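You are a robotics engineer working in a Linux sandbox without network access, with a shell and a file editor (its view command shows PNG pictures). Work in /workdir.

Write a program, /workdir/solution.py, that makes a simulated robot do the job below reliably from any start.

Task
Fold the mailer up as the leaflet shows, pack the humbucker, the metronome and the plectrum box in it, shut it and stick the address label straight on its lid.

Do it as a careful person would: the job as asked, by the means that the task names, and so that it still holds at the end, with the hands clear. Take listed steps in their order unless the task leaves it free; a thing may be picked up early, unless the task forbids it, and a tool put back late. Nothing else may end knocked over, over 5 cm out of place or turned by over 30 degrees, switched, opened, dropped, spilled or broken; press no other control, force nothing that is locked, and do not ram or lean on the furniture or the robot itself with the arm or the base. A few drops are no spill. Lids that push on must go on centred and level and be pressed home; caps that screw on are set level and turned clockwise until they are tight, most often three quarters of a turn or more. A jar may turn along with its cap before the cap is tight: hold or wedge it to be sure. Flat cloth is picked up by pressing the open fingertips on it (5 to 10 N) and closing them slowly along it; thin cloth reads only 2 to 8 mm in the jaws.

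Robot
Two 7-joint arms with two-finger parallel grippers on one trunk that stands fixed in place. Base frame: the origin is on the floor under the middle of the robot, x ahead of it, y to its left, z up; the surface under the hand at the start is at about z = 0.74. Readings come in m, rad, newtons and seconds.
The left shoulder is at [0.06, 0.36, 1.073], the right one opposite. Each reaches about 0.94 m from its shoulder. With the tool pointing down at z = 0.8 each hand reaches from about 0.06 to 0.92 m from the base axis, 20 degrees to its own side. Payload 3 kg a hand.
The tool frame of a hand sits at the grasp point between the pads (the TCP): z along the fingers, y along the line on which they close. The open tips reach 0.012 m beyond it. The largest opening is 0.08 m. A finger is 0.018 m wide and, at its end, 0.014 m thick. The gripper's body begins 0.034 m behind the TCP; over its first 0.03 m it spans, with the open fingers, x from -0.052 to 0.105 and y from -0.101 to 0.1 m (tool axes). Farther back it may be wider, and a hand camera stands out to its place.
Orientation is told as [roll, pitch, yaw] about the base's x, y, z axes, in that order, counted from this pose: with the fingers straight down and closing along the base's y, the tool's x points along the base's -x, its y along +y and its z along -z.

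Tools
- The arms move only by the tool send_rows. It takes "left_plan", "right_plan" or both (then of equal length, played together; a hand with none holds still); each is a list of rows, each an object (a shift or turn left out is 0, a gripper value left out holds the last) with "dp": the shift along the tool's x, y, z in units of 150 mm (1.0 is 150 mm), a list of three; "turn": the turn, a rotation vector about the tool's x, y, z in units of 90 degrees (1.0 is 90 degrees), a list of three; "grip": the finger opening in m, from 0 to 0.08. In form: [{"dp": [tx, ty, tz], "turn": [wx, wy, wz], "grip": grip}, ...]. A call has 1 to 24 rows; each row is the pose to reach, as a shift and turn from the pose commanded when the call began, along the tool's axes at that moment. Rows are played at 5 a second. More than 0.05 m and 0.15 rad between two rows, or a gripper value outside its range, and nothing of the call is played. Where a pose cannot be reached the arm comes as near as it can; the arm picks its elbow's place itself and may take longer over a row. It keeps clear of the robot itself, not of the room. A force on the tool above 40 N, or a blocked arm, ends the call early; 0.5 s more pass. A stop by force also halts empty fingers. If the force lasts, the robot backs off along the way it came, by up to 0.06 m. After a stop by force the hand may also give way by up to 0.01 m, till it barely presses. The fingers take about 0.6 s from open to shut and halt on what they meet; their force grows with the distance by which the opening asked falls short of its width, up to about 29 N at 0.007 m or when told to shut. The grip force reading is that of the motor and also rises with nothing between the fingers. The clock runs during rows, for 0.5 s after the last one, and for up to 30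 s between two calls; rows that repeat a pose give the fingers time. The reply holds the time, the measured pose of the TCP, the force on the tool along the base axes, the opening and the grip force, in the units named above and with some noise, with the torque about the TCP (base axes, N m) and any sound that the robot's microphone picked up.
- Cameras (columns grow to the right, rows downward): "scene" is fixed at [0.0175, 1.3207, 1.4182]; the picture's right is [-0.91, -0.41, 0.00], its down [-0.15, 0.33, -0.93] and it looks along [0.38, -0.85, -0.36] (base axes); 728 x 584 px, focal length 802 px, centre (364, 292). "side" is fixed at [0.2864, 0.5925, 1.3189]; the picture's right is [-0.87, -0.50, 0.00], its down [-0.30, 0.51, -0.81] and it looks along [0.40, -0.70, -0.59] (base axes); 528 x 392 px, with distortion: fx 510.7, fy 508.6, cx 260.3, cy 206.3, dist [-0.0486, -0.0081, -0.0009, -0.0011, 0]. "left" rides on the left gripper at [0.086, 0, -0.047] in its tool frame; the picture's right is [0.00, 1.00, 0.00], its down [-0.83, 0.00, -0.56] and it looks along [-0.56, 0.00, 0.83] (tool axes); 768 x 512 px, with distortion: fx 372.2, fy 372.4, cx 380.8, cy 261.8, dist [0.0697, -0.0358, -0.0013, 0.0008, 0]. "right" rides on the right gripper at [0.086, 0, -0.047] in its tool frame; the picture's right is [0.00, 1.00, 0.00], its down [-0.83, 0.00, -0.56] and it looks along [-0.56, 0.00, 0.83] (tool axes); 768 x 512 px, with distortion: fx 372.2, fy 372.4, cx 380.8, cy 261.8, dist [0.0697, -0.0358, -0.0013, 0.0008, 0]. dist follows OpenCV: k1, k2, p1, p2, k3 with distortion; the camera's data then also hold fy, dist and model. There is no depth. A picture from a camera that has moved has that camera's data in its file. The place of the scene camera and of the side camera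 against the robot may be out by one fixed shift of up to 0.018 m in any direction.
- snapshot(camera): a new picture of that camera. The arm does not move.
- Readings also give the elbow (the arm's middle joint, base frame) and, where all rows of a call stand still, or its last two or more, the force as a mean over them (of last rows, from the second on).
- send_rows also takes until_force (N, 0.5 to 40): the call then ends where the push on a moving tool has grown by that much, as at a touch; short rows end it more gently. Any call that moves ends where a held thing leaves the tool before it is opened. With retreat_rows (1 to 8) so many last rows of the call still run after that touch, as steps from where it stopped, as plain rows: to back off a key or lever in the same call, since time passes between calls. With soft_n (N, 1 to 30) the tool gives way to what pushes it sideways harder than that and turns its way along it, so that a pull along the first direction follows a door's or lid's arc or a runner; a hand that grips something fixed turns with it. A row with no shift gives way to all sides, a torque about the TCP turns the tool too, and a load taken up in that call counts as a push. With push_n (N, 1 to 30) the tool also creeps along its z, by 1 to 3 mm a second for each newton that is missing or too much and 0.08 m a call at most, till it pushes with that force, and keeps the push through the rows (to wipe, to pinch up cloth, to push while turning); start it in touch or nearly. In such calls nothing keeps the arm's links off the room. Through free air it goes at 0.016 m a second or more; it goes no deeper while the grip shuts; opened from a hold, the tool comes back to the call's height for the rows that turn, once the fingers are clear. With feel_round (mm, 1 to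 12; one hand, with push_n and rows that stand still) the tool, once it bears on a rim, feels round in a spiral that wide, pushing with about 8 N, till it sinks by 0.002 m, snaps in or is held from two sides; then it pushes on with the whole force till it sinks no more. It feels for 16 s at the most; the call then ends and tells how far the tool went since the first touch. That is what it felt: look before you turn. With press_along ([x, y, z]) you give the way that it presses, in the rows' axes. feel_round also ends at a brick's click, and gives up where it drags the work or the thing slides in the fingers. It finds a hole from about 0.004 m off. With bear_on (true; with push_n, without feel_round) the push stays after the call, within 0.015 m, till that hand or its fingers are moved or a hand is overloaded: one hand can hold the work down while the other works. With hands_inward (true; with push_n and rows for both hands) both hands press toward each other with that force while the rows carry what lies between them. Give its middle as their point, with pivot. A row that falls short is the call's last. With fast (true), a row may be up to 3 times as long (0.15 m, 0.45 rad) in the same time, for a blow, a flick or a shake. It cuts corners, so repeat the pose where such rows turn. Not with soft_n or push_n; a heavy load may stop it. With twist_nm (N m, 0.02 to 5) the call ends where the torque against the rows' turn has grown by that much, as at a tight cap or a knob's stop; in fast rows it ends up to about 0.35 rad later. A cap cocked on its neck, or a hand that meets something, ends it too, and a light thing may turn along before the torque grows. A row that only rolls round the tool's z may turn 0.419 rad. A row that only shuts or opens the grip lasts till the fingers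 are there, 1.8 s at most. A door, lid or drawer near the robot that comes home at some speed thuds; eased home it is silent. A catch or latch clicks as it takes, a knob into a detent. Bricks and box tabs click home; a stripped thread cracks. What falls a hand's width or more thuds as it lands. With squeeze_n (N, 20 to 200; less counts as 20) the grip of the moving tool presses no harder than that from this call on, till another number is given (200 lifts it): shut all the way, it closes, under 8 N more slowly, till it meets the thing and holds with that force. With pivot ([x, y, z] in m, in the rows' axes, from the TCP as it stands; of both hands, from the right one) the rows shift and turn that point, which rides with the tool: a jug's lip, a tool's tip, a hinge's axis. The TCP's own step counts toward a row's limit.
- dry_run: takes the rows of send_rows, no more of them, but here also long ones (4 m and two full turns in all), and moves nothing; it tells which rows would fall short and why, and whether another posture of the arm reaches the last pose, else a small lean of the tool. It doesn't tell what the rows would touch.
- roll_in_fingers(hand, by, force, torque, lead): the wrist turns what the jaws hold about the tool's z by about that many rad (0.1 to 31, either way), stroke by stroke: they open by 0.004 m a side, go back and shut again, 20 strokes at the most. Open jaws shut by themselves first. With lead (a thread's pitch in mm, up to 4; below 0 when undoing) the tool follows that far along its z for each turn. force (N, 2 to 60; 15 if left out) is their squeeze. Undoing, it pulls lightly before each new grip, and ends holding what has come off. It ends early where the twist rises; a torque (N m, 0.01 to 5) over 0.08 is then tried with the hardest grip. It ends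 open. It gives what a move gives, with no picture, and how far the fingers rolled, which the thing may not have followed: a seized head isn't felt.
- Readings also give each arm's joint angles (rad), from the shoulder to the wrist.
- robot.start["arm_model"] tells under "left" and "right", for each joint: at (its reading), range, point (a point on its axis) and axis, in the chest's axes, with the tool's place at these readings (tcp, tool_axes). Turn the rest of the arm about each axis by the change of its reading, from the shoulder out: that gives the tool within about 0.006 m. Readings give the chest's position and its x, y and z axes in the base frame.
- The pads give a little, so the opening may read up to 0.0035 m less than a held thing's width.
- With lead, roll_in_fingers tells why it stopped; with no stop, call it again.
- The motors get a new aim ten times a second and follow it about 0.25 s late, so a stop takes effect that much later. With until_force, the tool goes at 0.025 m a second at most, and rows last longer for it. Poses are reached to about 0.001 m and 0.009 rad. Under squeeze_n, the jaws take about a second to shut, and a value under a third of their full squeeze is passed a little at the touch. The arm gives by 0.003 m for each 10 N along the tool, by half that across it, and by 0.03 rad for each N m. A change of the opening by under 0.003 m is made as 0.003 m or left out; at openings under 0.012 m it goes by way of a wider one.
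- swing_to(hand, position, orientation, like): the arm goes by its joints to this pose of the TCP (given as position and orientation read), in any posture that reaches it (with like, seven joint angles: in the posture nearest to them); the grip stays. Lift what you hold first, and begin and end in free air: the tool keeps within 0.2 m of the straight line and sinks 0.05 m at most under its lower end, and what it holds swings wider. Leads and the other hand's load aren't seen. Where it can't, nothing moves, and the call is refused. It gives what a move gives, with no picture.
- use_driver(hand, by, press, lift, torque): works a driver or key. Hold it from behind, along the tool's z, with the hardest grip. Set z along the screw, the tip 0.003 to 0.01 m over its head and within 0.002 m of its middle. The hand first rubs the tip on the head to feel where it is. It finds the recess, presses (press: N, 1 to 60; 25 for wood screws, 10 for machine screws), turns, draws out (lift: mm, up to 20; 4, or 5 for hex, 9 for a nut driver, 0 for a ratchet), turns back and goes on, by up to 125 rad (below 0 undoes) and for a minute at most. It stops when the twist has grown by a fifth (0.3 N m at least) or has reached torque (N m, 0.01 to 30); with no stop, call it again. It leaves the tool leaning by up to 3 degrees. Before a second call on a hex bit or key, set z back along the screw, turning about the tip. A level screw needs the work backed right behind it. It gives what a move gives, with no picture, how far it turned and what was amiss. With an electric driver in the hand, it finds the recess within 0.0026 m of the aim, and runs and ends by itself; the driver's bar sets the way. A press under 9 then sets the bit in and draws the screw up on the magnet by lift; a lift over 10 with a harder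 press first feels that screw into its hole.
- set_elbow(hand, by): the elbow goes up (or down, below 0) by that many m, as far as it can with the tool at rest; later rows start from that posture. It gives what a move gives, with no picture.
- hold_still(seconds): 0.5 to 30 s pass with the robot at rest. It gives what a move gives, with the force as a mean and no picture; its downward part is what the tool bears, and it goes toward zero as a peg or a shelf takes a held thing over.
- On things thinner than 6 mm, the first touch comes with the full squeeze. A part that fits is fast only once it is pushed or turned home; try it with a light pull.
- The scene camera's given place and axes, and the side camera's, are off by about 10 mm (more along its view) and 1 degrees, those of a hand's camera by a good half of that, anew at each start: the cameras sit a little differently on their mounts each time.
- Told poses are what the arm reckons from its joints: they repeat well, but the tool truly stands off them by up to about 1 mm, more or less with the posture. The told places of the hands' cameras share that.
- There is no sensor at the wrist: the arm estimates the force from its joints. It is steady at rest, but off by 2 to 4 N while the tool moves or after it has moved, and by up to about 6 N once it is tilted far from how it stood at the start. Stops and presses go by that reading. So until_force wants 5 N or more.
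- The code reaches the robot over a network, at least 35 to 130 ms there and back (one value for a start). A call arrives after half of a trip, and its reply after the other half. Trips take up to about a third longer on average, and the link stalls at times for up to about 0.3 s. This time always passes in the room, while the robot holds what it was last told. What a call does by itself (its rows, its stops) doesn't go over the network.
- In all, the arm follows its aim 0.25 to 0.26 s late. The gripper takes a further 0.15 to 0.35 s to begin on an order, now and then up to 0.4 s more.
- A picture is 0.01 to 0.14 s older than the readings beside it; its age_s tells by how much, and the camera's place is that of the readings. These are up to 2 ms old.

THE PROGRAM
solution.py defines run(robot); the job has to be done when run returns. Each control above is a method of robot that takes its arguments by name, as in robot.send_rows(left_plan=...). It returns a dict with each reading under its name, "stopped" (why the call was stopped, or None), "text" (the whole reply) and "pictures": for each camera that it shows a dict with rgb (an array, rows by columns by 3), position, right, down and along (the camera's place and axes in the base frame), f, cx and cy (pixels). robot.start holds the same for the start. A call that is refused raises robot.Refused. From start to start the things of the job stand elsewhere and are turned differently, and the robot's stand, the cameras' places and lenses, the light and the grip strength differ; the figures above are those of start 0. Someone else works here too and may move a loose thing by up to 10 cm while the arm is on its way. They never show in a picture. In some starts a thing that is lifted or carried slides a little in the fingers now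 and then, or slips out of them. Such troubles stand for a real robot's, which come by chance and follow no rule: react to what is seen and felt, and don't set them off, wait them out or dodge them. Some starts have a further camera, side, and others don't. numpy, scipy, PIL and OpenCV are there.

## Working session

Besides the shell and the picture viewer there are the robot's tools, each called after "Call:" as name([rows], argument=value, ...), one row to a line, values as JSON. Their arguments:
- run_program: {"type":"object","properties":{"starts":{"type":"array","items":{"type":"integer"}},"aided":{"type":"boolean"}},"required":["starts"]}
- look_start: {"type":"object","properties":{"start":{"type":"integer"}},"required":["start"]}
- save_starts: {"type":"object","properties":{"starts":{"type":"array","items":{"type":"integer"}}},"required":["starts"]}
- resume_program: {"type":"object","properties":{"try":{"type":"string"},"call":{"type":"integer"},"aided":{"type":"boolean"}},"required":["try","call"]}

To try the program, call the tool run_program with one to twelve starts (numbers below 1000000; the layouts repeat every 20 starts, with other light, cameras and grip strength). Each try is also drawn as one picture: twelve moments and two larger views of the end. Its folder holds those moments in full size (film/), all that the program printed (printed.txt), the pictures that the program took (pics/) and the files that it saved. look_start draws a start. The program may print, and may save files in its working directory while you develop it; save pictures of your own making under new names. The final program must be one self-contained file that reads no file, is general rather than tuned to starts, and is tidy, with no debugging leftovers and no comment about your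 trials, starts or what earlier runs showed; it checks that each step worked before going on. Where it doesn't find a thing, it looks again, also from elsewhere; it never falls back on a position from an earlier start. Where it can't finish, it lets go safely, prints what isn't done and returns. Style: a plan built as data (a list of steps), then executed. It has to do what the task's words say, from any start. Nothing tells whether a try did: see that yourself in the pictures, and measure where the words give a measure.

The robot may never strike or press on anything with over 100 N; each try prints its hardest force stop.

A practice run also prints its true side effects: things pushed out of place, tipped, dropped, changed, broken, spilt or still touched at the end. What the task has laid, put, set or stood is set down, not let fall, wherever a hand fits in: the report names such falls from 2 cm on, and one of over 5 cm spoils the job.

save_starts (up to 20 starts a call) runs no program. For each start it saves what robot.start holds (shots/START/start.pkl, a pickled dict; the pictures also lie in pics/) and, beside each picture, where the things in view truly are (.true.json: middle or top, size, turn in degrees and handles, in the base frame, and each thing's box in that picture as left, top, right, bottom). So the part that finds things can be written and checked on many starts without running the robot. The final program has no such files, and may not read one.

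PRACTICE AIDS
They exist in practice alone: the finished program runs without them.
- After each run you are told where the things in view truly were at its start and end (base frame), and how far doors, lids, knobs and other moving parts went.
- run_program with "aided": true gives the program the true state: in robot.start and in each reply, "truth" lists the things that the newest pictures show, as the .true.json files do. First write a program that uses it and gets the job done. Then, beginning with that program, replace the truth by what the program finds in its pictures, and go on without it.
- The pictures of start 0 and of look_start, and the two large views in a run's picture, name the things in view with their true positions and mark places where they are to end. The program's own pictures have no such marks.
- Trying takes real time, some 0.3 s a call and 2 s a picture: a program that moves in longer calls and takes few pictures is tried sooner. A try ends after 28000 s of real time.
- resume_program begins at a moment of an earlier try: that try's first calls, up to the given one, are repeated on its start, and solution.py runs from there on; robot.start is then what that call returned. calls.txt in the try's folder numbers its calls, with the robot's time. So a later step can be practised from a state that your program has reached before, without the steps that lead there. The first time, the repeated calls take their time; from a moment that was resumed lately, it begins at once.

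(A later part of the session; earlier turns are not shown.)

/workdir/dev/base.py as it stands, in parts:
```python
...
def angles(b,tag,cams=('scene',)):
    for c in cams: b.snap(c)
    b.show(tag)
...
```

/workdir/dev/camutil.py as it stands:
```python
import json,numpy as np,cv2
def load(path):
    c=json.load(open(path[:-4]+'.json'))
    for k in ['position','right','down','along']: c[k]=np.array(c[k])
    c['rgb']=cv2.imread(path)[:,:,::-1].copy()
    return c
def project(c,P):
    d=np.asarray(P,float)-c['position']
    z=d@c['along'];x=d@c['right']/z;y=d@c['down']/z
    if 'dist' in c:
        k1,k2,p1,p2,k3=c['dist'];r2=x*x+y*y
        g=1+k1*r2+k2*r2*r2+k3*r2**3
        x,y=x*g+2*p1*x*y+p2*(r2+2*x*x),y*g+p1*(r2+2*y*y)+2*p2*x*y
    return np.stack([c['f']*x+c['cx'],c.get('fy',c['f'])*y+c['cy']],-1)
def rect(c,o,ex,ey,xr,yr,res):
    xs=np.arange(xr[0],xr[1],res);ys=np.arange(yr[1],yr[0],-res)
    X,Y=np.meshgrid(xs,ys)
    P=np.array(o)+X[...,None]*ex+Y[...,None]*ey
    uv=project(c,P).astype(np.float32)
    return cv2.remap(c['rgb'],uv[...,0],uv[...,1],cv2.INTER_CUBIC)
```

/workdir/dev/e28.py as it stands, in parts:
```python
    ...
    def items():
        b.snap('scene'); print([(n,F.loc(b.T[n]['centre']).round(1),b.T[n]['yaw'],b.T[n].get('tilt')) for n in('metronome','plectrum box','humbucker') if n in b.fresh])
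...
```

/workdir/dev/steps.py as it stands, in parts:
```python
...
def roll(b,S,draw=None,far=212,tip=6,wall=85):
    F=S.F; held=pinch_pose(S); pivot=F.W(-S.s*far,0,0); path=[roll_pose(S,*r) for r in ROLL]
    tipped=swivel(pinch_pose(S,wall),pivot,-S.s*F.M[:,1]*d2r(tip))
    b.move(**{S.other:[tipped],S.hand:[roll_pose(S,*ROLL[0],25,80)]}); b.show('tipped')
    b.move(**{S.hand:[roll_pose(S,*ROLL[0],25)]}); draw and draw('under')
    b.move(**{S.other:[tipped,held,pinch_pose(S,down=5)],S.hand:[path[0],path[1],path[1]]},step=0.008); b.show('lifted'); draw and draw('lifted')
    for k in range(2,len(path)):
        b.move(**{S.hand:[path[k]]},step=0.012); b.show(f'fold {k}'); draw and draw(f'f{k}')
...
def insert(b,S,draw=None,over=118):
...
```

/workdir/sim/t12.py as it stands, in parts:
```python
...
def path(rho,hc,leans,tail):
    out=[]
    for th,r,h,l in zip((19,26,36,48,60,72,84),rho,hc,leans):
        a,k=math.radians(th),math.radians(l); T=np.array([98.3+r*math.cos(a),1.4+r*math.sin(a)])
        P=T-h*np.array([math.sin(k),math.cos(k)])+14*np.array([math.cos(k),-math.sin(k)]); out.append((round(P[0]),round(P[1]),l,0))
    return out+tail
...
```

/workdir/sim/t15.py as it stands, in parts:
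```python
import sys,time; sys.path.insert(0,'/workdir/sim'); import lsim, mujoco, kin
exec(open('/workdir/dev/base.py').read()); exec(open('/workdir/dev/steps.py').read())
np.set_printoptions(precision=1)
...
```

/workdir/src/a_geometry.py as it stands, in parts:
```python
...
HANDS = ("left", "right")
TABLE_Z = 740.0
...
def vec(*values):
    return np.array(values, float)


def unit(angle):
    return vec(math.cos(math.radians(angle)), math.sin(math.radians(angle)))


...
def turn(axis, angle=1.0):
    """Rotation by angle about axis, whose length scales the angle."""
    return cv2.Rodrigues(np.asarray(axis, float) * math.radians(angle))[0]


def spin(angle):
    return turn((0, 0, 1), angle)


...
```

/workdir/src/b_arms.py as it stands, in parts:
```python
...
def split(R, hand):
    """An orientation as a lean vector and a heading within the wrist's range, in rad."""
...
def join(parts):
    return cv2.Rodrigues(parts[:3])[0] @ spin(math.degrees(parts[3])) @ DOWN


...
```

View /workdir/v/a.png

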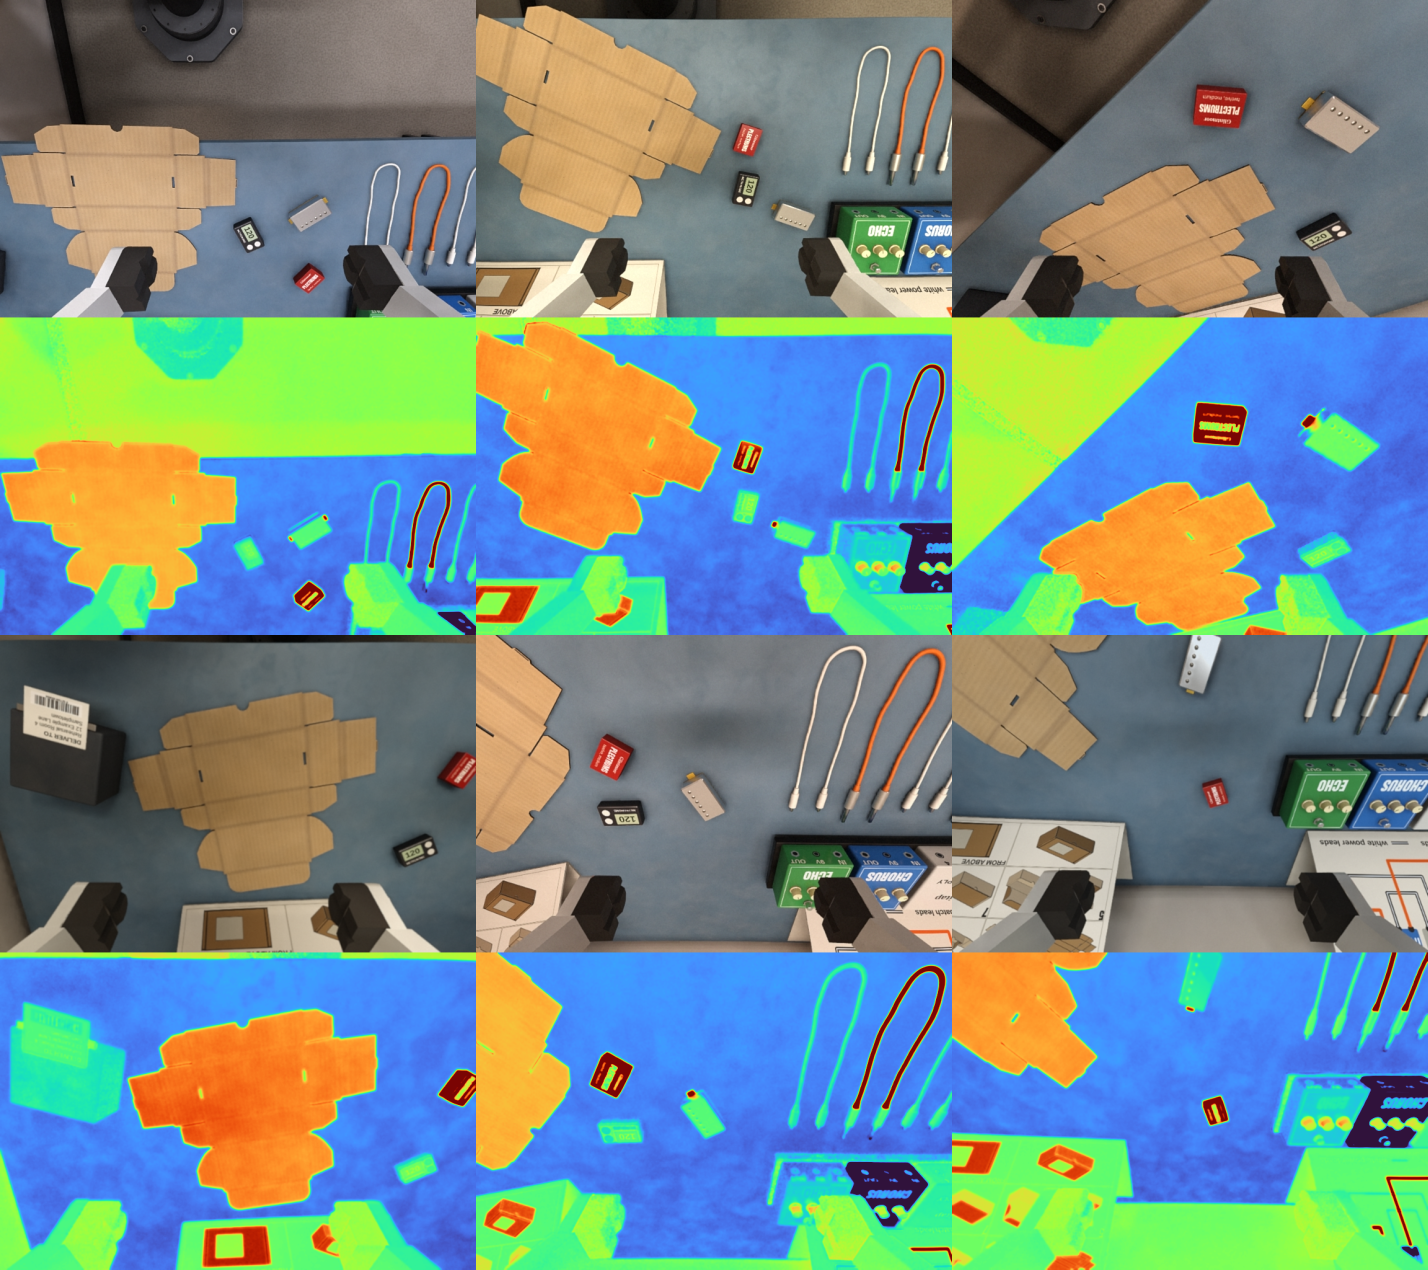

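```bash
cd /workdir; cat > src/c_model.py <<'E'
# ---------------------------------------------------------------- the things of the job

CARD = 2.8                      # thickness of the card
HINGE = CARD / 2                # height of the creases in the flat blank
TOP = 55.6                      # height of the folded box
ITEMS = {"humbucker": (70, 38, 21), "metronome": (64, 40, 18), "plectrum box": (50, 38, 18)}
LABEL = (80, 60)
FEEDER_TOP = 76.0


def oblong(u0, u1, v0, v1):
    return [(u0, v0), (u1, v0), (u1, v1), (u0, v1)]


def prism(outline, z0, z1):
    return np.array([(u, v, z) for z in (z0, z1) for u, v in outline], float)


def mailer_panels():
    """For each panel of the blank: its parent, a point on its crease, the crease's axis, its corners."""
    tuck = [(82, 204.1)] + [tuple((60, 228.3) + 22 * unit(a)) for a in range(0, 91, 15)]
    ear = [(95, 55), (138, 55), (142.2, 59), (142.2, 86.9), (117.5, 101.3), (95, 102.6)]
    wing = [(87, 106.5), (97, 108.5), (108, 115), (119, 126), (126, 138), (130, 149.6), (130, 182.2), (87, 197.5)]
    panels = {
        "floor": (None, (0, 0), (1, 0), oblong(-98.3, 98.3, -51.5, 51.5)),
        "front wall": ("floor", (0, -51.5), (-1, 0), oblong(-95, 95, -104.5, -51.5)),
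        "back wall": ("floor", (0, 51.5), (1, 0), oblong(-95, 95, 51.5, 104.4)),
        "lid": ("back wall", (0, 104.4), (1, 0), oblong(-87, 87, 104.4, 204.1)),
        "tuck flap": ("lid", (0, 204.1), (1, 0), tuck + [(-u, v) for u, v in tuck]),
    }
    for side, hand in zip((-1, 1), HANDS):
        for name, parent, crease, outline in (
                ("front ear", "front wall", 95, [(u, -v) for u, v in ear]),
                ("back ear", "back wall", 95, ear),
                ("lid wing", "lid", 87, wing),
                ("outer wall", "floor", 98.3, oblong(98.3, 151.1, -52.8, 52.8)),
                ("wall top", hand + " outer wall", 151.1, oblong(151.1, 158, -49.5, 49.5)),
                ("inner wall", hand + " wall top", 158, [(158, -49.5), (209, -46.2), (209, 46.2), (158, 49.5)])):
            panels[f"{hand} {name}"] = (parent, (side * crease, 0), (0, -side), [(side * u, v) for u, v in outline])
    return {name: (parent, vec(*point, HINGE), vec(*axis, 0), prism(outline, 0, CARD))
            for name, (parent, point, axis, outline) in panels.items()}


PANELS = mailer_panels()


def folded(angles):
    """The mailer's panels as solids in its own frame, with its creases at these angles."""
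    moves, solids = {None: (np.eye(3), np.zeros(3))}, []
    for name, (parent, point, axis, corners) in PANELS.items():
        R, shift = moves[parent]
        Q = turn(axis, angles.get(name, 0))
        R, shift = moves[name] = R @ Q, shift + R @ (point - Q @ point)
        solids.append(corners @ R.T + shift)
    return solids


def block(length, width, z0, z1):
    return prism(oblong(-length / 2, length / 2, -width / 2, width / 2), z0, z1)


def rim(length, width, z):
    """Points round an oblong."""
    corners = block(length, width, z, z)[:4]
    return np.vstack([corners * t + np.roll(corners, 1, 0) * (1 - t) for t in (0.1, 0.3, 0.5, 0.7, 0.9)])


def placed(points, x, y, yaw, z=0):
    return points @ spin(yaw).T + (x, y, TABLE_Z + z)


E
cat > src/d_eyes.py <<'E'
# ---------------------------------------------------------------- seeing

MOUNT_SLACK = (5, 5, 8, 0.7, 0.7, 0.7, 0.003)     # how far a camera's shift, turn and zoom may be off


def warmth(rgb):
    """The picture's red against blue, red against green, and brightness."""
    red, green, blue = cv2.split(cv2.GaussianBlur(rgb.astype(np.float32), (0, 0), 0.8) + 8)
    return np.log(red / blue), np.log(red / green), (red + green + blue) / 3


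class Camera:
    """What is known of a hand's camera: the table's colour in it, and how its mount is off."""

    def __init__(self, picture):
        hue, flush, level = warmth(picture["rgb"])
        table = (level > 45) & (hue < np.quantile(hue[level > 45], 0.25))
        self.hue, self.flush = np.median(hue[table]), np.median(flush[table])
        self.error = np.zeros(len(MOUNT_SLACK))


class View:
    """A picture, with its pixels sorted by colour."""

    def __init__(self, camera, picture, opening):
        self.camera, self.picture = camera, picture
        self.place = vec(*picture["position"]) * 1000
        self.axes = np.array([picture[axis] for axis in ("right", "down", "along")], float).T
        self.rgb = cv2.GaussianBlur(picture["rgb"].astype(np.float32), (0, 0), 0.8)
        hue, flush, level = warmth(picture["rgb"])
        hue, flush = hue - camera.hue, flush - camera.flush
        table, red = hue < 0.2, flush > 0.75
        card = (hue > 0.7) & ~red
        grey = ~(table | card | red)
        level = level / np.median(level[table]) if table.any() else level / 100
        colours = {"table": table, "card": card, "red": red, "ground": table | card,
                   "thing": grey | red, "dark": grey & (level < 0.7), "light": grey & (level > 0.9),
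                   "white": grey & (level > 1.3), "not white": ~grey | (level < 1.3)}
        clear = self.without_fingers(opening)
        self.colours = {name: (mask & clear).astype(np.float32) for name, mask in colours.items()}
        self.colours["seen"] = clear.astype(np.float32)

    def without_fingers(self, opening):
        mask = np.ones(self.rgb.shape[:2], np.uint8)
        lens = vec(86, 0, -47)
        axes = np.array([(0, 1, 0), (-0.83, 0, -0.56), (-0.56, 0, 0.83)])
        for side in (-1, 1):
            finger = [(x, side * (opening / 2 + y), z) for x in (-13, 13)
                      for y, z in ((-3, 15), (17, 15), (-3, -8), (6, -25), (30, -25))]
            pixels = self.project(self.place + (finger - lens) @ axes.T @ self.axes.T)
            cv2.fillConvexPoly(mask, cv2.convexHull(pixels.astype(np.int32)), 0)
        return mask > 0

    def project(self, points):
        error, picture = self.camera.error, self.picture
        q = (points - self.place - self.axes @ error[:3]) @ (self.axes @ turn(error[3:6]))
        depth = np.maximum(q[..., 2], 1)
        x, y = q[..., 0] / depth, q[..., 1] / depth
        k1, k2, p1, p2, k3 = picture.get("dist", (0,) * 5)
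        r2 = np.minimum(x * x + y * y, 1.8)
        gain = 1 + r2 * (k1 + r2 * (k2 + r2 * k3))
        x, y = (x * gain + 2 * p1 * x * y + p2 * (r2 + 2 * x * x) * (r2 < 1.8),
                y * gain + 2 * p2 * x * y + p1 * (r2 + 2 * y * y) * (r2 < 1.8))
        zoom = 1 + error[6]
        pixels = np.stack([picture["f"] * zoom * x + picture["cx"],
                           picture.get("fy", picture["f"]) * zoom * y + picture["cy"]], -1)
        return np.clip(pixels, -9000, 9000)

    def read(self, colour, points):
        """How much of that colour each of the points shows."""
        return sample(self.colours[colour], self.project(points))

    def outline(self, solids):
        """Points on the solids' silhouette, each as two corners, a share between them and a normal."""
        corners = self.project(np.vstack(solids)).astype(np.float32)
        ahead = (np.vstack(solids) - self.place) @ self.axes[:, 2] > 40
        covered, rows, first = np.zeros(self.rgb.shape[:2], np.uint8), [], 0
        for solid in solids:
            own = np.arange(first, first + len(solid))
            first += len(solid)
            if not ahead[own].all():
                continue
            hull = own[cv2.convexHull(corners[own], returnPoints=False)[:, 0]]
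            cv2.fillConvexPoly(covered, np.int32(corners[hull] * 16), 1, shift=4)
            for a, b in zip(hull, np.roll(hull, -1)):
                dx, dy = corners[b] - corners[a]
                length = math.hypot(dx, dy)
                count = min(int(length / 5), 60)
                rows += [(a, b, (i + 0.5) / count, dy / length, -dx / length) for i in range(count)]
        rows = np.array(rows).reshape(-1, 5)
        pixels = self.project(along(np.vstack(solids), rows))
        free = sample(covered, pixels[:, None] + rows[:, None, 3:] * [[2], [4]]).max(1, initial=0) == 0
        return rows[free & (sample(self.colours["seen"], pixels) > 0.5)]

    def edges(self, solids, inside, outside, reach):
        """The silhouette's points that have an edge between the two colours near, and those edges."""
        rows = self.outline(solids)
        start = self.project(along(np.vstack(solids), rows))
        offsets = np.arange(-reach - 3, reach + 4)
        line = start[:, None] + rows[:, None, 3:] * offsets[:, None]
        gate = sample(self.colours[inside], line)[:, :-6] * sample(self.colours[outside], line)[:, 6:] > 0.5
        shade = sample(self.rgb, line)
        slope = np.abs(shade[:, 2:] - shade[:, :-2]).sum(-1)
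        best = (gate * slope[:, 2:-2] * (1 - 0.5 * np.abs(offsets[3:-3]) / reach)).argmax(1)
        near = best[:, None] + np.arange(1, 4)
        weights = np.take_along_axis(slope, near, 1) ** 2 + 1e-6
        shift = (offsets[1:-1][near] * weights).sum(1) / weights.sum(1)
        found = gate.any(1)
        return rows[found], (start + rows[:, 3:] * shift[:, None])[found]


def sample(image, pixels):
    if not pixels.size:
        return np.zeros(pixels.shape[:-1] + image.shape[2:])
    grid = pixels.reshape(len(pixels), -1, 2).astype(np.float32)
    return cv2.remap(image, grid, None, cv2.INTER_LINEAR).reshape(pixels.shape[:-1] + image.shape[2:])


def along(corners, rows):
    a, b = corners[rows[:, 0].astype(int)], corners[rows[:, 1].astype(int)]
    return a + (b - a) * rows[:, 2:3]


def search(views, probes, places):
    """Of many places (x, y, yaw), the one where the probes show their colours best, and its score.

    Each probe is a colour and the points, in the thing's own frame, that should have it.
    """
    best = (-1, None)
    for yaw in np.unique(places[:, 2]):
        chosen = places[places[:, 2] == yaw]
        score = np.ones(len(chosen))
        for colour, points in probes:
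            points = (placed(points, 0, 0, yaw) + chosen[:, None] * (1, 1, 0)).astype(np.float32)
            pixels = [view.project(points) for view in views]
            hits, seen = (sum(sample(view.colours[name], p).mean(1) for view, p in zip(views, pixels))
                          for name in (colour, "seen"))
            score *= hits / np.maximum(seen, 0.7)
        if score.max() > best[0]:
            best = score.max(), chosen[score.argmax()]
    return best[::-1]


def grid(centre, reach, step):
    axes = [c + s * np.arange(-int(r / s), int(r / s) + 1) for c, r, s in zip(centre, reach, step)]
    return np.stack(np.meshgrid(*axes), -1).reshape(-1, 3).astype(float)


def locate(views, probes, centre, reach, step):
    """Search coarsely, then finely round the best place."""
    place, _ = search(views, probes, grid(centre, reach, step))
    return search(views, probes, grid(place, step, vec(*step) / 3))


def fit(views, shape, guess, slack, inside, outside="table", reaches=(12, 7, 4, 3)):
    """Adjust the values that shape turns into solids until their silhouette lies on the pictures' edges.

    Gives the values and the share of the silhouette that lies on an edge.
    """
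    values = guess = vec(*guess)
    for reach in reaches:
        solids = shape(values)
        matches = [view.edges(solids, inside, outside, reach) for view in views]

        def gaps(values):
            corners = np.vstack(shape(values))
            return np.concatenate([((view.project(along(corners, rows)) - edges) * rows[:, 3:]).sum(1)
                                   for view, (rows, edges) in zip(views, matches)])

        def misfit(values):
            gap = gaps(values)
            return np.append(0.3 * gap / (1 + (3 * gap / reach) ** 2) ** 0.375, (values - guess) / slack)

        values = least_squares(misfit, values, x_scale=slack, max_nfev=12).x
    solids = shape(values)
    return values, np.sum(np.abs(gaps(values)) < 2) / max(sum(len(view.outline(solids)) for view in views), 1)


E
cat > dev/pv.py <<'E'
"""offline perception helpers"""
import sys,glob,json,time,re,os
sys.path.insert(0,'/workdir/dev')
from camutil import load
exec(''.join(open(f'/workdir/src/{n}.py').read() for n in('a_geometry','b_arms','c_model','d_eyes')))
np.set_printoptions(precision=2,suppress=True,linewidth=200)
def truth(n):
    T={}
    for f in glob.glob(f'/workdir/shots/{n%20}/pics/*.true.json'):
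        d=json.load(open(f)); d=d if isinstance(d,list) else d['things']
        for t in d: T[t['name']]=t
    return {k:vec(t['centre'][0]*1000,t['centre'][1]*1000,t.get('yaw',0)) for k,t in T.items() if 'centre' in t}
def views_of(run,opening=80):
    cams={h:Camera(load(f'{run}/pics/000_{h}.png')) for h in HANDS}
    V={os.path.basename(f)[:-4]:View(cams[h],load(f),opening) for h in HANDS for f in sorted(glob.glob(f'{run}/pics/*_{h}.png'))}
    return cams,V
def overlay(view,solids,inside=None,outside='table',im=None):
    im=view.picture['rgb'][...,::-1].copy() if im is None else im
    im[view.colours['seen']==0]//=2
    for p in view.project(along(np.vstack(solids),view.outline(solids))): cv2.circle(im,tuple(np.int32(p*16)),12,(0,255,255),-1,cv2.LINE_AA,4)
    if inside:
        for p in view.edges(solids,inside,outside,3)[1]: cv2.circle(im,tuple(np.int32(p*16)),12,(0,0,255),-1,cv2.LINE_AA,4)
    return im
def sheet(ims,cols,scale):
    ims=[cv2.resize(i,None,fx=scale,fy=scale,interpolation=cv2.INTER_AREA) for i in ims]; ims+=[ims[0]*0]*(-len(ims)%cols)
    cv2.imwrite('/workdir/v/a.png',np.vstack([np.hstack(ims[i:i+cols]) for i in range(0,len(ims),cols)]))
def card_probe(angles):
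    return [("card",np.vstack([(s[len(s)//2:][::1+len(s)//14]-s.mean(0))*0.8+s.mean(0) for s in folded(angles)]))]
E
cat > dev/p1.py <<'E'
exec(open('/workdir/dev/pv.py').read())
for n in(1,5,8,11):
    t0=time.time(); cams,V=views_of(f'runs/060_start{n}'); T=truth(n); vs=[v for k,v in V.items() if k[:3]!='000']
    t1=time.time(); place,score=locate([vs[0],vs[4]],card_probe({}),(520,-30,0),(220,230,180),(18,18,9)); t2=time.time()
    flat=folded({}); print(n,T['mailer'],place,score)
    v0,q=fit(vs,lambda p:[placed(s,*p) for s in flat],place,(20,20,10),'card',reaches=(16,10)); print('  nocal',v0-T['mailer'],q)
    def shape(p):
        cams['left'].error,cams['right'].error=p[3:10],p[10:]
        return [placed(s,*p[:3]) for s in flat]
    v,q=fit(vs,shape,np.append(v0,np.zeros(14)),(20,20,10)+MOUNT_SLACK*2,'card',reaches=(16,10,6,4,3)); t3=time.time()
    print('  cal',v[:3]-T['mailer'],q,v[3:9],v[9]*100,v[10:16],v[16]*100,np.diff([t0,t1,t2,t3]))
    print('  each',[str(fit([w],lambda p:[placed(s,*p) for s in flat],v[:3],(20,20,10),'card',reaches=(4,3))[0]-v[:3]) for w in V.values()])
    if n==5: sheet([overlay(w,[placed(s,*v[:3]) for s in flat],'card') for w in (vs[0],vs[2],vs[5],vs[7])],2,1)
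E
python dev/p1.py
```

```text
1 [521. -18. -91.] [598. -66.  12.] 0.8068342804908752
  nocal [ 78.29 -40.75 100.93] 0.05172413793103448
  cal [ 43.03 -39.55  91.77] 0.15861657722122838 [-3.34 -1.04 -1.76  0.16 -0.41  0.42] -0.004929367541622457 [  4.85  -0.28 -17.81  -0.33   0.28  -0.43] -0.09797277594091441 [0.46 0.22 0.94]
  each ['[ 1.45 -2.04  0.46]', '[-3.01 -0.02 -0.58]', '[ 0.6  -0.19  0.12]', '[0.05 0.19 0.16]', '[ 1.06 -0.28  0.24]', '[-1.93 -2.61 -0.09]', '[-0.64 -0.02 -0.3 ]', '[ 0.51 -0.48 -0.36]', '[-0.46  0.65 -0.31]', '[2.76 1.73 1.63]']
5 [ 435. -168.  -80.] [ 430. -174.  -81.] 0.9313638806343079
  nocal [ 0.25 -5.12 -0.26] 0.29298941798941797
  cal [ 0.32 -0.9  -0.04] 0.9352708058124174 [ 2.88 -8.55 -0.09 -0.34  0.16 -0.06] 0.0014224085800956462 [ 1.34  0.45  7.04 -0.43  0.3  -0.08] 0.09091382234730515 [0.5  0.22 0.71]
  each ['[ 0.35 -0.47  0.03]', '[-0.11 -1.08  0.03]', '[-0.01  0.03 -0.16]', '[ 0.16 -1.05  0.05]', '[ 0.44 -0.76  0.2 ]', '[ 0.12  0.47 -0.07]', '[-0.08  0.02  0.01]', '[-0.09  0.24 -0.04]', '[0.14 0.04 0.08]', '[0.09 0.14 0.04]']
8 [582. -35. -98.] [652. -90.   3.] 0.8888574242591858
  nocal [ 52.84 -46.67  97.09] 0.09021512838306732
  cal [ 35.18 -44.48  91.56] 0.20013661202185792 [ 2.22 -3.04 -0.49 -0.    0.16 -0.55] -0.0040487530329381535 [ 0.5  -1.63 -4.06 -0.19  0.11 -0.08] -0.028021335270747242 [0.3  0.22 0.97]
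  each ['[ 0.07 -3.13  0.33]', '[-0.47 -0.26 -0.08]', '[ 0.34  0.26 -0.01]', '[-2.08  0.02 -0.17]', '[-0.23 -0.04 -0.05]', '[0.11 0.08 0.44]', '[-0.19  0.24 -0.26]', '[-1.16  1.   -0.76]', '[ 0.9   0.74 -0.5 ]', '[-1.55  0.23 -0.42]']
11 [ 375.   10. -116.] [286.  78. 171.] 1.0
  nocal [-70.3   62.92 286.35] 0.05555555555555555
  cal [-71.34  61.67 286.25] 0.08393866020984665 [ 0.82 -1.14  1.12  0.15  0.16  0.05] 0.0052354572050696225 [ 2.69 -2.2   8.5   0.28  0.28 -0.42] 0.042062977484588183 [0.29 0.23 0.96]
  each ['[-0.01  0.01 -0.45]', '[-1.26  1.74  0.17]', '[-0.02 -0.16  0.51]', '[-0.24 -0.88  0.27]', '[-3.37 -0.13  0.86]', '[ 0.37 -0.11 -2.13]', '[ 0.75  0.71 -0.3 ]', '[ 1.97  1.62 -0.43]', '[ 1.35 -0.07 -0.79]', '[ 0.4  -0.07  0.3 ]']
```

View /workdir/v/a.png

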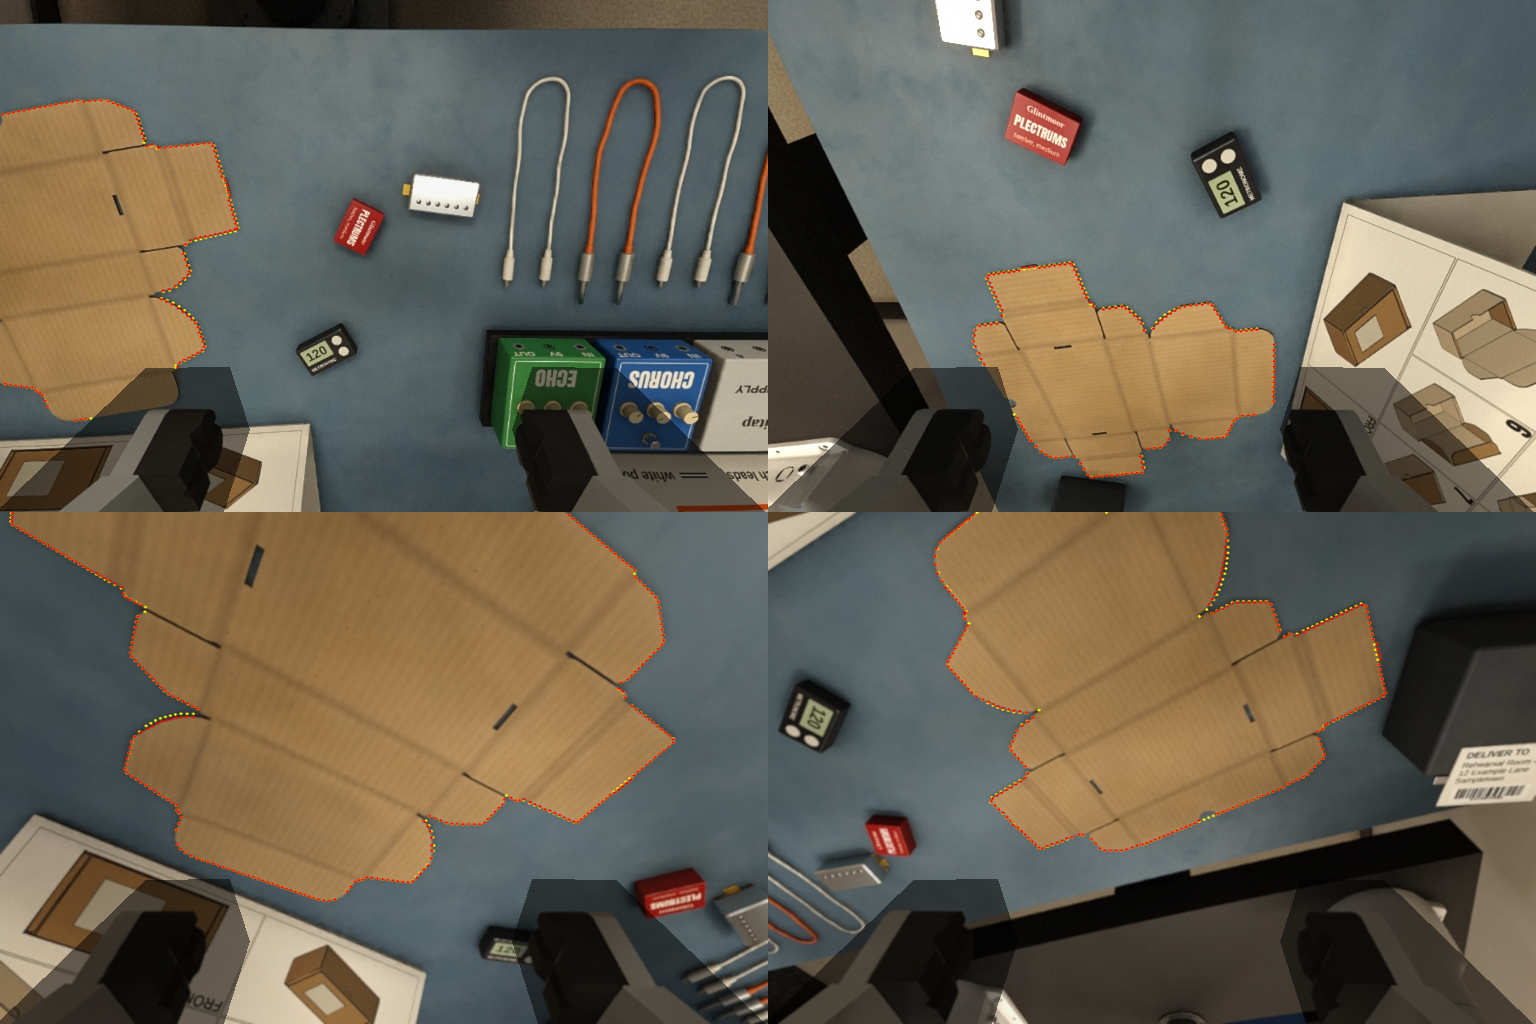

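```bash
cd /workdir; python - <<'E'
import re
s=open('src/d_eyes.py').read()
a=s.index('def search('); b=s.index('def fit(')
s=s[:a]+'''def scores(views, probes, places):
    """For each place (x, y, yaw) of a thing, how well the probes show their colours.

    A probe is a colour and the points, in the thing's own frame, that should have it.
    """
    score = np.ones(len(places))
    for yaw in np.unique(places[:, 2]):
        chosen = places[:, 2] == yaw
        for colour, points in probes:
            points = placed(points, 0, 0, yaw) + places[chosen, None] * (1, 1, 0)
            pixels = [view.project(points) for view in views]
            hits, seen = (sum(sample(view.colours[name], p) for view, p in zip(views, pixels))
                          for name in (colour, "seen"))
            score[chosen] *= ((hits + 0.003) / (seen + 0.01)).mean(1)
    return score


def grid(centre, reach, step):
    axes = [c + s * np.arange(-int(r / s), int(r / s) + 1) for c, r, s in zip(centre, reach, step)]
    return np.stack(np.meshgrid(*axes), -1).reshape(-1, 3).astype(float)


def locate(views, probes, centre, reach, step):
    """The best place within reach of centre, and its score: search coarsely, then round the best few."""
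    places, step = grid(centre, reach, step), vec(*step)
    for count in (20, 3):
        best = places[np.argsort(-scores(views, probes, places))[:count]]
        step = step / 2.5
        places = np.vstack([grid(place, step * 1.5, step) for place in best])
    score = scores(views, probes, places)
    return places[score.argmax()], score.max()


'''+s[b:]
s=s.replace('''for x in (-13, 13)
                      for y, z in ((-3, 15), (17, 15), (-3, -8), (6, -25), (30, -25))]''','''for x in (-11, 12)
                      for y, z in ((-2, 13), (15, 13), (-2, -8), (8, -25), (27, -25))]''')
open('src/d_eyes.py','w').write(s)
s=open('dev/pv.py').read()
s=s[:s.index('def card_probe')]+'''def card_probe(angles):
    return [("card",np.vstack([(s[len(s)//2:][::1+len(s)//14]-s.mean(0))*0.8+s.mean(0) for s in folded(angles)]))]
'''
open('dev/pv.py','w').write(s)
E
sed -i 's/locate(\[vs\[0\],vs\[4\]\]/locate([vs[0],vs[2],vs[4],vs[6]]/' dev/p1.py
cat >> dev/p1.py <<'E'
    g=np.mgrid[260:-115:-.33,-220:220:.33]; P=placed(np.stack([g[1],g[0],0*g[0]+2.8],-1),*v[:3])
    if n==1: A=0;B=0
    for w in vs:
        k=(sample(w.colours['seen'],w.project(P))>.9)*(np.maximum(w.place[2]-740,1)/np.linalg.norm(P-w.place,axis=-1))**8; A=A+k*sample(w.colours['card'],w.project(P)); B=B+k
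im=cv2.cvtColor(np.uint8(A/B*200),cv2.COLOR_GRAY2BGR)
for s in flat: cv2.polylines(im,[cv2.convexHull(np.int32(np.c_[s[:,0]+220,260-s[:,1]]/.33*16))],True,(0,0,255),1,cv2.LINE_AA,4)
cv2.imwrite('v/a.png',im)
E
python dev/p1.py 2>&1 | grep -v Warn
```

```text
1 [521. -18. -91.] [599.2  -68.88  12.6 ] 0.8133810758590698
  nocal [ 78.41 -40.7  101.01] 0.05690072639225181
  cal [ 43.18 -39.5   91.81] 0.15823529411764706 [-3.07 -1.04 -1.94  0.16 -0.45  0.39] -0.004556657113173902 [  4.96  -0.35 -17.57  -0.37   0.28  -0.44] -0.09546366596769831 [0.36 0.42 0.89]
  each ['[-0.8  -2.57 -0.1 ]', '[-2.9  -0.25 -0.54]', '[ 0.54 -0.1   0.06]', '[0.06 0.18 0.16]', '[ 1.22 -0.23  0.28]', '[-1.9  -2.62 -0.11]', '[-0.62 -0.06 -0.31]', '[ 0.43 -0.31 -0.34]', '[-0.72  0.81 -0.33]', '[2.49 1.64 1.62]']
5 [ 435. -168.  -80.] [ 432.88 -174.    -81.  ] 0.9386860728263855
  nocal [ 0.28 -5.25 -0.27] 0.2902597402597403
  cal [ 0.31 -0.9  -0.05] 0.9337231968810916 [ 2.87 -8.58 -0.13 -0.35  0.16 -0.06] 0.0038887420211100843 [ 1.33  0.44  7.05 -0.43  0.3  -0.07] 0.08972427307304988 [0.29 0.39 0.68]
  each ['[ 0.34 -0.49  0.04]', '[-0.1  -1.11  0.04]', '[-0.03  0.01 -0.15]', '[ 0.24 -1.02  0.01]', '[ 0.41 -0.75  0.21]', '[ 0.16  0.52 -0.08]', '[-0.08  0.01  0.01]', '[-0.09  0.24 -0.04]', '[0.13 0.05 0.08]', '[0.1  0.15 0.04]']
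8 [582. -35. -98.] [ 653.2  -106.32   20.16] 0.8596360683441162
  nocal [ 71.27 -73.12 119.2 ] 0.07584830339321358
  cal [ 71.07 -72.55 118.56] 0.07989347536617843 [ 0.84 -1.86 -3.46 -0.03  0.01  0.34] -0.02276486853015094 [-0.75 -0.82 -0.94 -0.25  0.12 -0.18] -0.016921365697560902 [0.28 0.39 0.86]
  each ['[-2.52 -2.63 -0.79]', '[-0.75 -1.68 -0.5 ]', '[ 2.81 -0.83  0.34]', '[1.19 0.94 0.79]', '[1.86 2.58 0.59]', '[ 0.07 -3.69 -0.78]', '[-2.2  -0.02 -1.34]', '[-0.12 -0.68  0.97]', '[0.04 0.59 0.48]', '[-0.41 -0.38  0.16]']
11 [ 375.   10. -116.] [ 380.32   10.32 -115.56] 0.8987997174263
  nocal [ 4.05 -0.42  0.3 ] 0.24361820199778025
  cal [ 0.3  -0.1   0.36] 0.8394366197183099 [-1.15 -1.79 -8.88  0.08  0.44  0.01] -0.026779753949178985 [ 4.38 -5.    4.81 -0.15  0.25 -0.75] -0.05779968557988407 [0.23 0.38 0.71]
  each ['[-0.35 -0.15  0.05]', '[-0.01  0.24  0.01]', '[ 0.06  0.18 -0.08]', '[-0.26 -0.12  0.05]', '[-0.08 -0.18  0.16]', '[ 0.07 -0.3   0.02]', '[0.19 0.03 0.1 ]', '[ 0.11  0.05 -0.08]', '[ 0.26 -0.11 -0.09]', '[-0.19 -0.23  0.02]']
```

View /workdir/v/a.png

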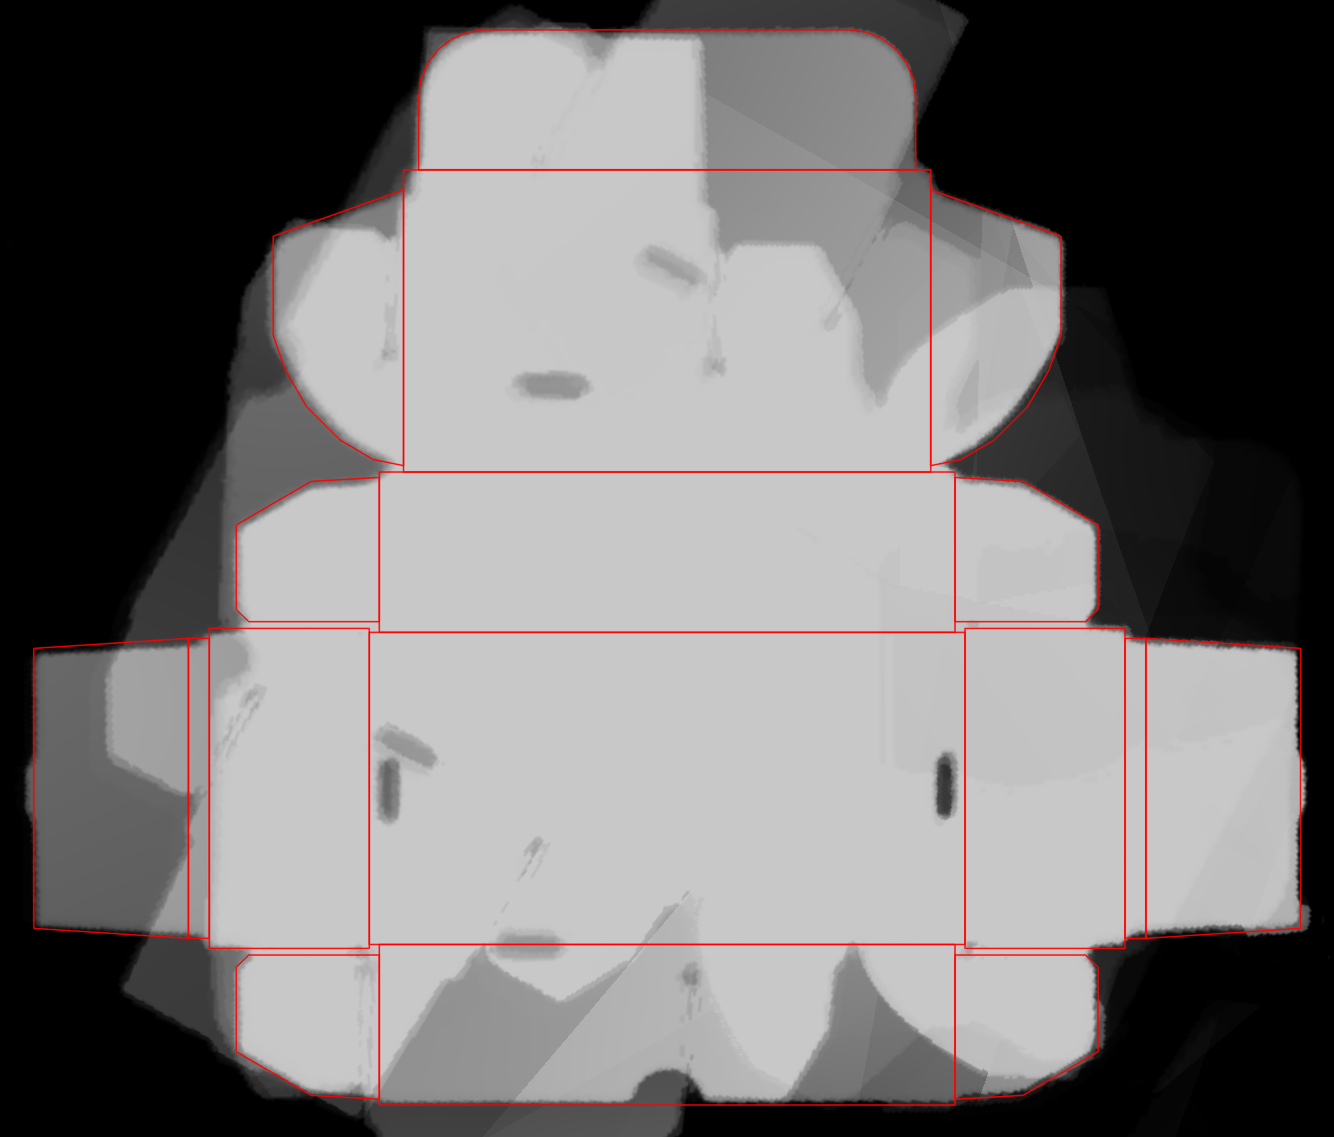

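```bash
cd /workdir; python - <<'E'
s=open('src/c_model.py').read()
a=s.index('def rim('); b=s.index('def placed(')
s=s[:a]+'''def fringe(solids, margin, z=0, count=40):
    """Points at height z round the solids' footprint, that far outside it (inside, below 0)."""
    canvas = np.zeros((640, 640), np.uint8)
    for solid in solids:
        cv2.fillConvexPoly(canvas, cv2.convexHull(np.int32(solid[:, :2] + 320.5)), 1)
    canvas = cv2.morphologyEx(canvas, cv2.MORPH_CLOSE, np.ones((7, 7), np.uint8))
    disc = cv2.getStructuringElement(cv2.MORPH_ELLIPSE, (2 * abs(margin) + 1,) * 2)
    canvas = (cv2.dilate if margin > 0 else cv2.erode)(canvas, disc)
    line = max(cv2.findContours(canvas, cv2.RETR_EXTERNAL, cv2.CHAIN_APPROX_NONE)[0], key=len)[:, 0] - 320
    return np.insert(line[np.linspace(0, len(line), count, endpoint=False).astype(int)] * 1.0, 2, z, 1)


'''+s[b:]
open('src/c_model.py','w').write(s)
s=open('src/d_eyes.py').read()
s=s.replace('"card": card,','"card": card, "not card": ~card,')
open('src/d_eyes.py','w').write(s)
s=open('dev/pv.py').read()
s=s[:s.index('def card_probe')]+'''def card_probe(angles):
    s=folded(angles); return [("card",fringe(s,-10)),("not card",fringe(s,10))]
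'''
open('dev/pv.py','w').write(s)
E
python dev/p1.py 2>&1 | grep -v Warn
```

```text
1 [521. -18. -91.] [524.32 -19.2  -91.44] 0.8175825713323164
  nocal [ 5.99 -1.15 -0.1 ] 0.17922848664688426
  cal [ 0.35 -0.21 -0.38] 0.6608538785327721 [-4.95 -1.21 -0.15  0.09 -0.37  0.83] -0.0021679848653267785 [  8.7    0.51 -17.04  -0.2   -0.1   -0.12] -0.11059592352481926 [0.34 0.41 0.85]
  each ['[ 0.83 -0.96 -0.09]', '[ 0.12 -0.03 -0.01]', '[ 0.43  0.12 -0.21]', '[0.15 0.02 0.01]', '[-0.17  0.25  0.08]', '[-0.65 -0.17  0.01]', '[-0.02 -0.23  0.04]', '[ 0.29 -0.16  0.19]', '[-0.07 -0.09 -0.02]', '[-0.57  0.18 -0.1 ]']
5 [ 435. -168.  -80.] [ 434.32 -176.88  -81.  ] 0.995196878175193
  nocal [ 0.32 -5.47 -0.26] 0.2884114583333333
  cal [ 0.31 -0.9  -0.05] 0.9337231968810916 [ 2.87 -8.58 -0.13 -0.35  0.16 -0.06] 0.004333519384557869 [ 1.33  0.44  7.04 -0.43  0.3  -0.07] 0.09003112692111372 [0.3  0.46 0.73]
  each ['[ 0.34 -0.49  0.04]', '[-0.1  -1.11  0.04]', '[-0.03  0.   -0.15]', '[ 0.2  -1.05  0.04]', '[ 0.41 -0.74  0.21]', '[ 0.16  0.52 -0.08]', '[-0.08  0.01  0.01]', '[-0.1   0.24 -0.04]', '[0.14 0.05 0.08]', '[0.1  0.15 0.04]']
8 [582. -35. -98.] [584.8 -37.2 -99. ] 0.9907073201324437
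  nocal [-0.24 -0.95 -0.23] 0.44612352168199737
  cal [-0.44 -0.19 -0.16] 0.8928336620644313 [ 3.61 -6.09  2.5  -0.41 -0.05 -0.19] 0.0433492536345836 [ 1.21 -3.18 -3.57 -0.36  0.03 -0.24] 0.025620518480237487 [0.25 0.45 0.72]
  each ['[ 0.33 -1.17  0.03]', '[-0.33 -0.43 -0.05]', '[0.49 0.36 0.03]', '[-0.22  0.02  0.08]', '[ 0.08 -0.18  0.16]', '[-0.68  0.27  0.03]', '[-0.12  0.57 -0.01]', '[ 0.23 -0.05  0.09]', '[ 0.13 -0.05 -0.09]', '[-0.1   0.05 -0.17]']
11 [ 375.   10. -116.] [ 378.88   10.32 -115.56] 0.9724233177354407
  nocal [ 4.03 -0.42  0.31] 0.2461111111111111
  cal [ 0.3  -0.11  0.36] 0.8396173325830051 [-1.15 -1.78 -8.89  0.08  0.44  0.01] -0.025292296499788727 [ 4.36 -5.03  4.81 -0.15  0.26 -0.75] -0.05735185546506366 [0.26 0.45 0.75]
  each ['[-0.35 -0.15  0.04]', '[-0.    0.24  0.01]', '[ 0.06  0.18 -0.08]', '[-0.26 -0.12  0.05]', '[-0.09 -0.18  0.16]', '[ 0.07 -0.3   0.02]', '[0.19 0.03 0.1 ]', '[ 0.11  0.05 -0.08]', '[ 0.28 -0.11 -0.08]', '[-0.18 -0.22  0.02]']
```

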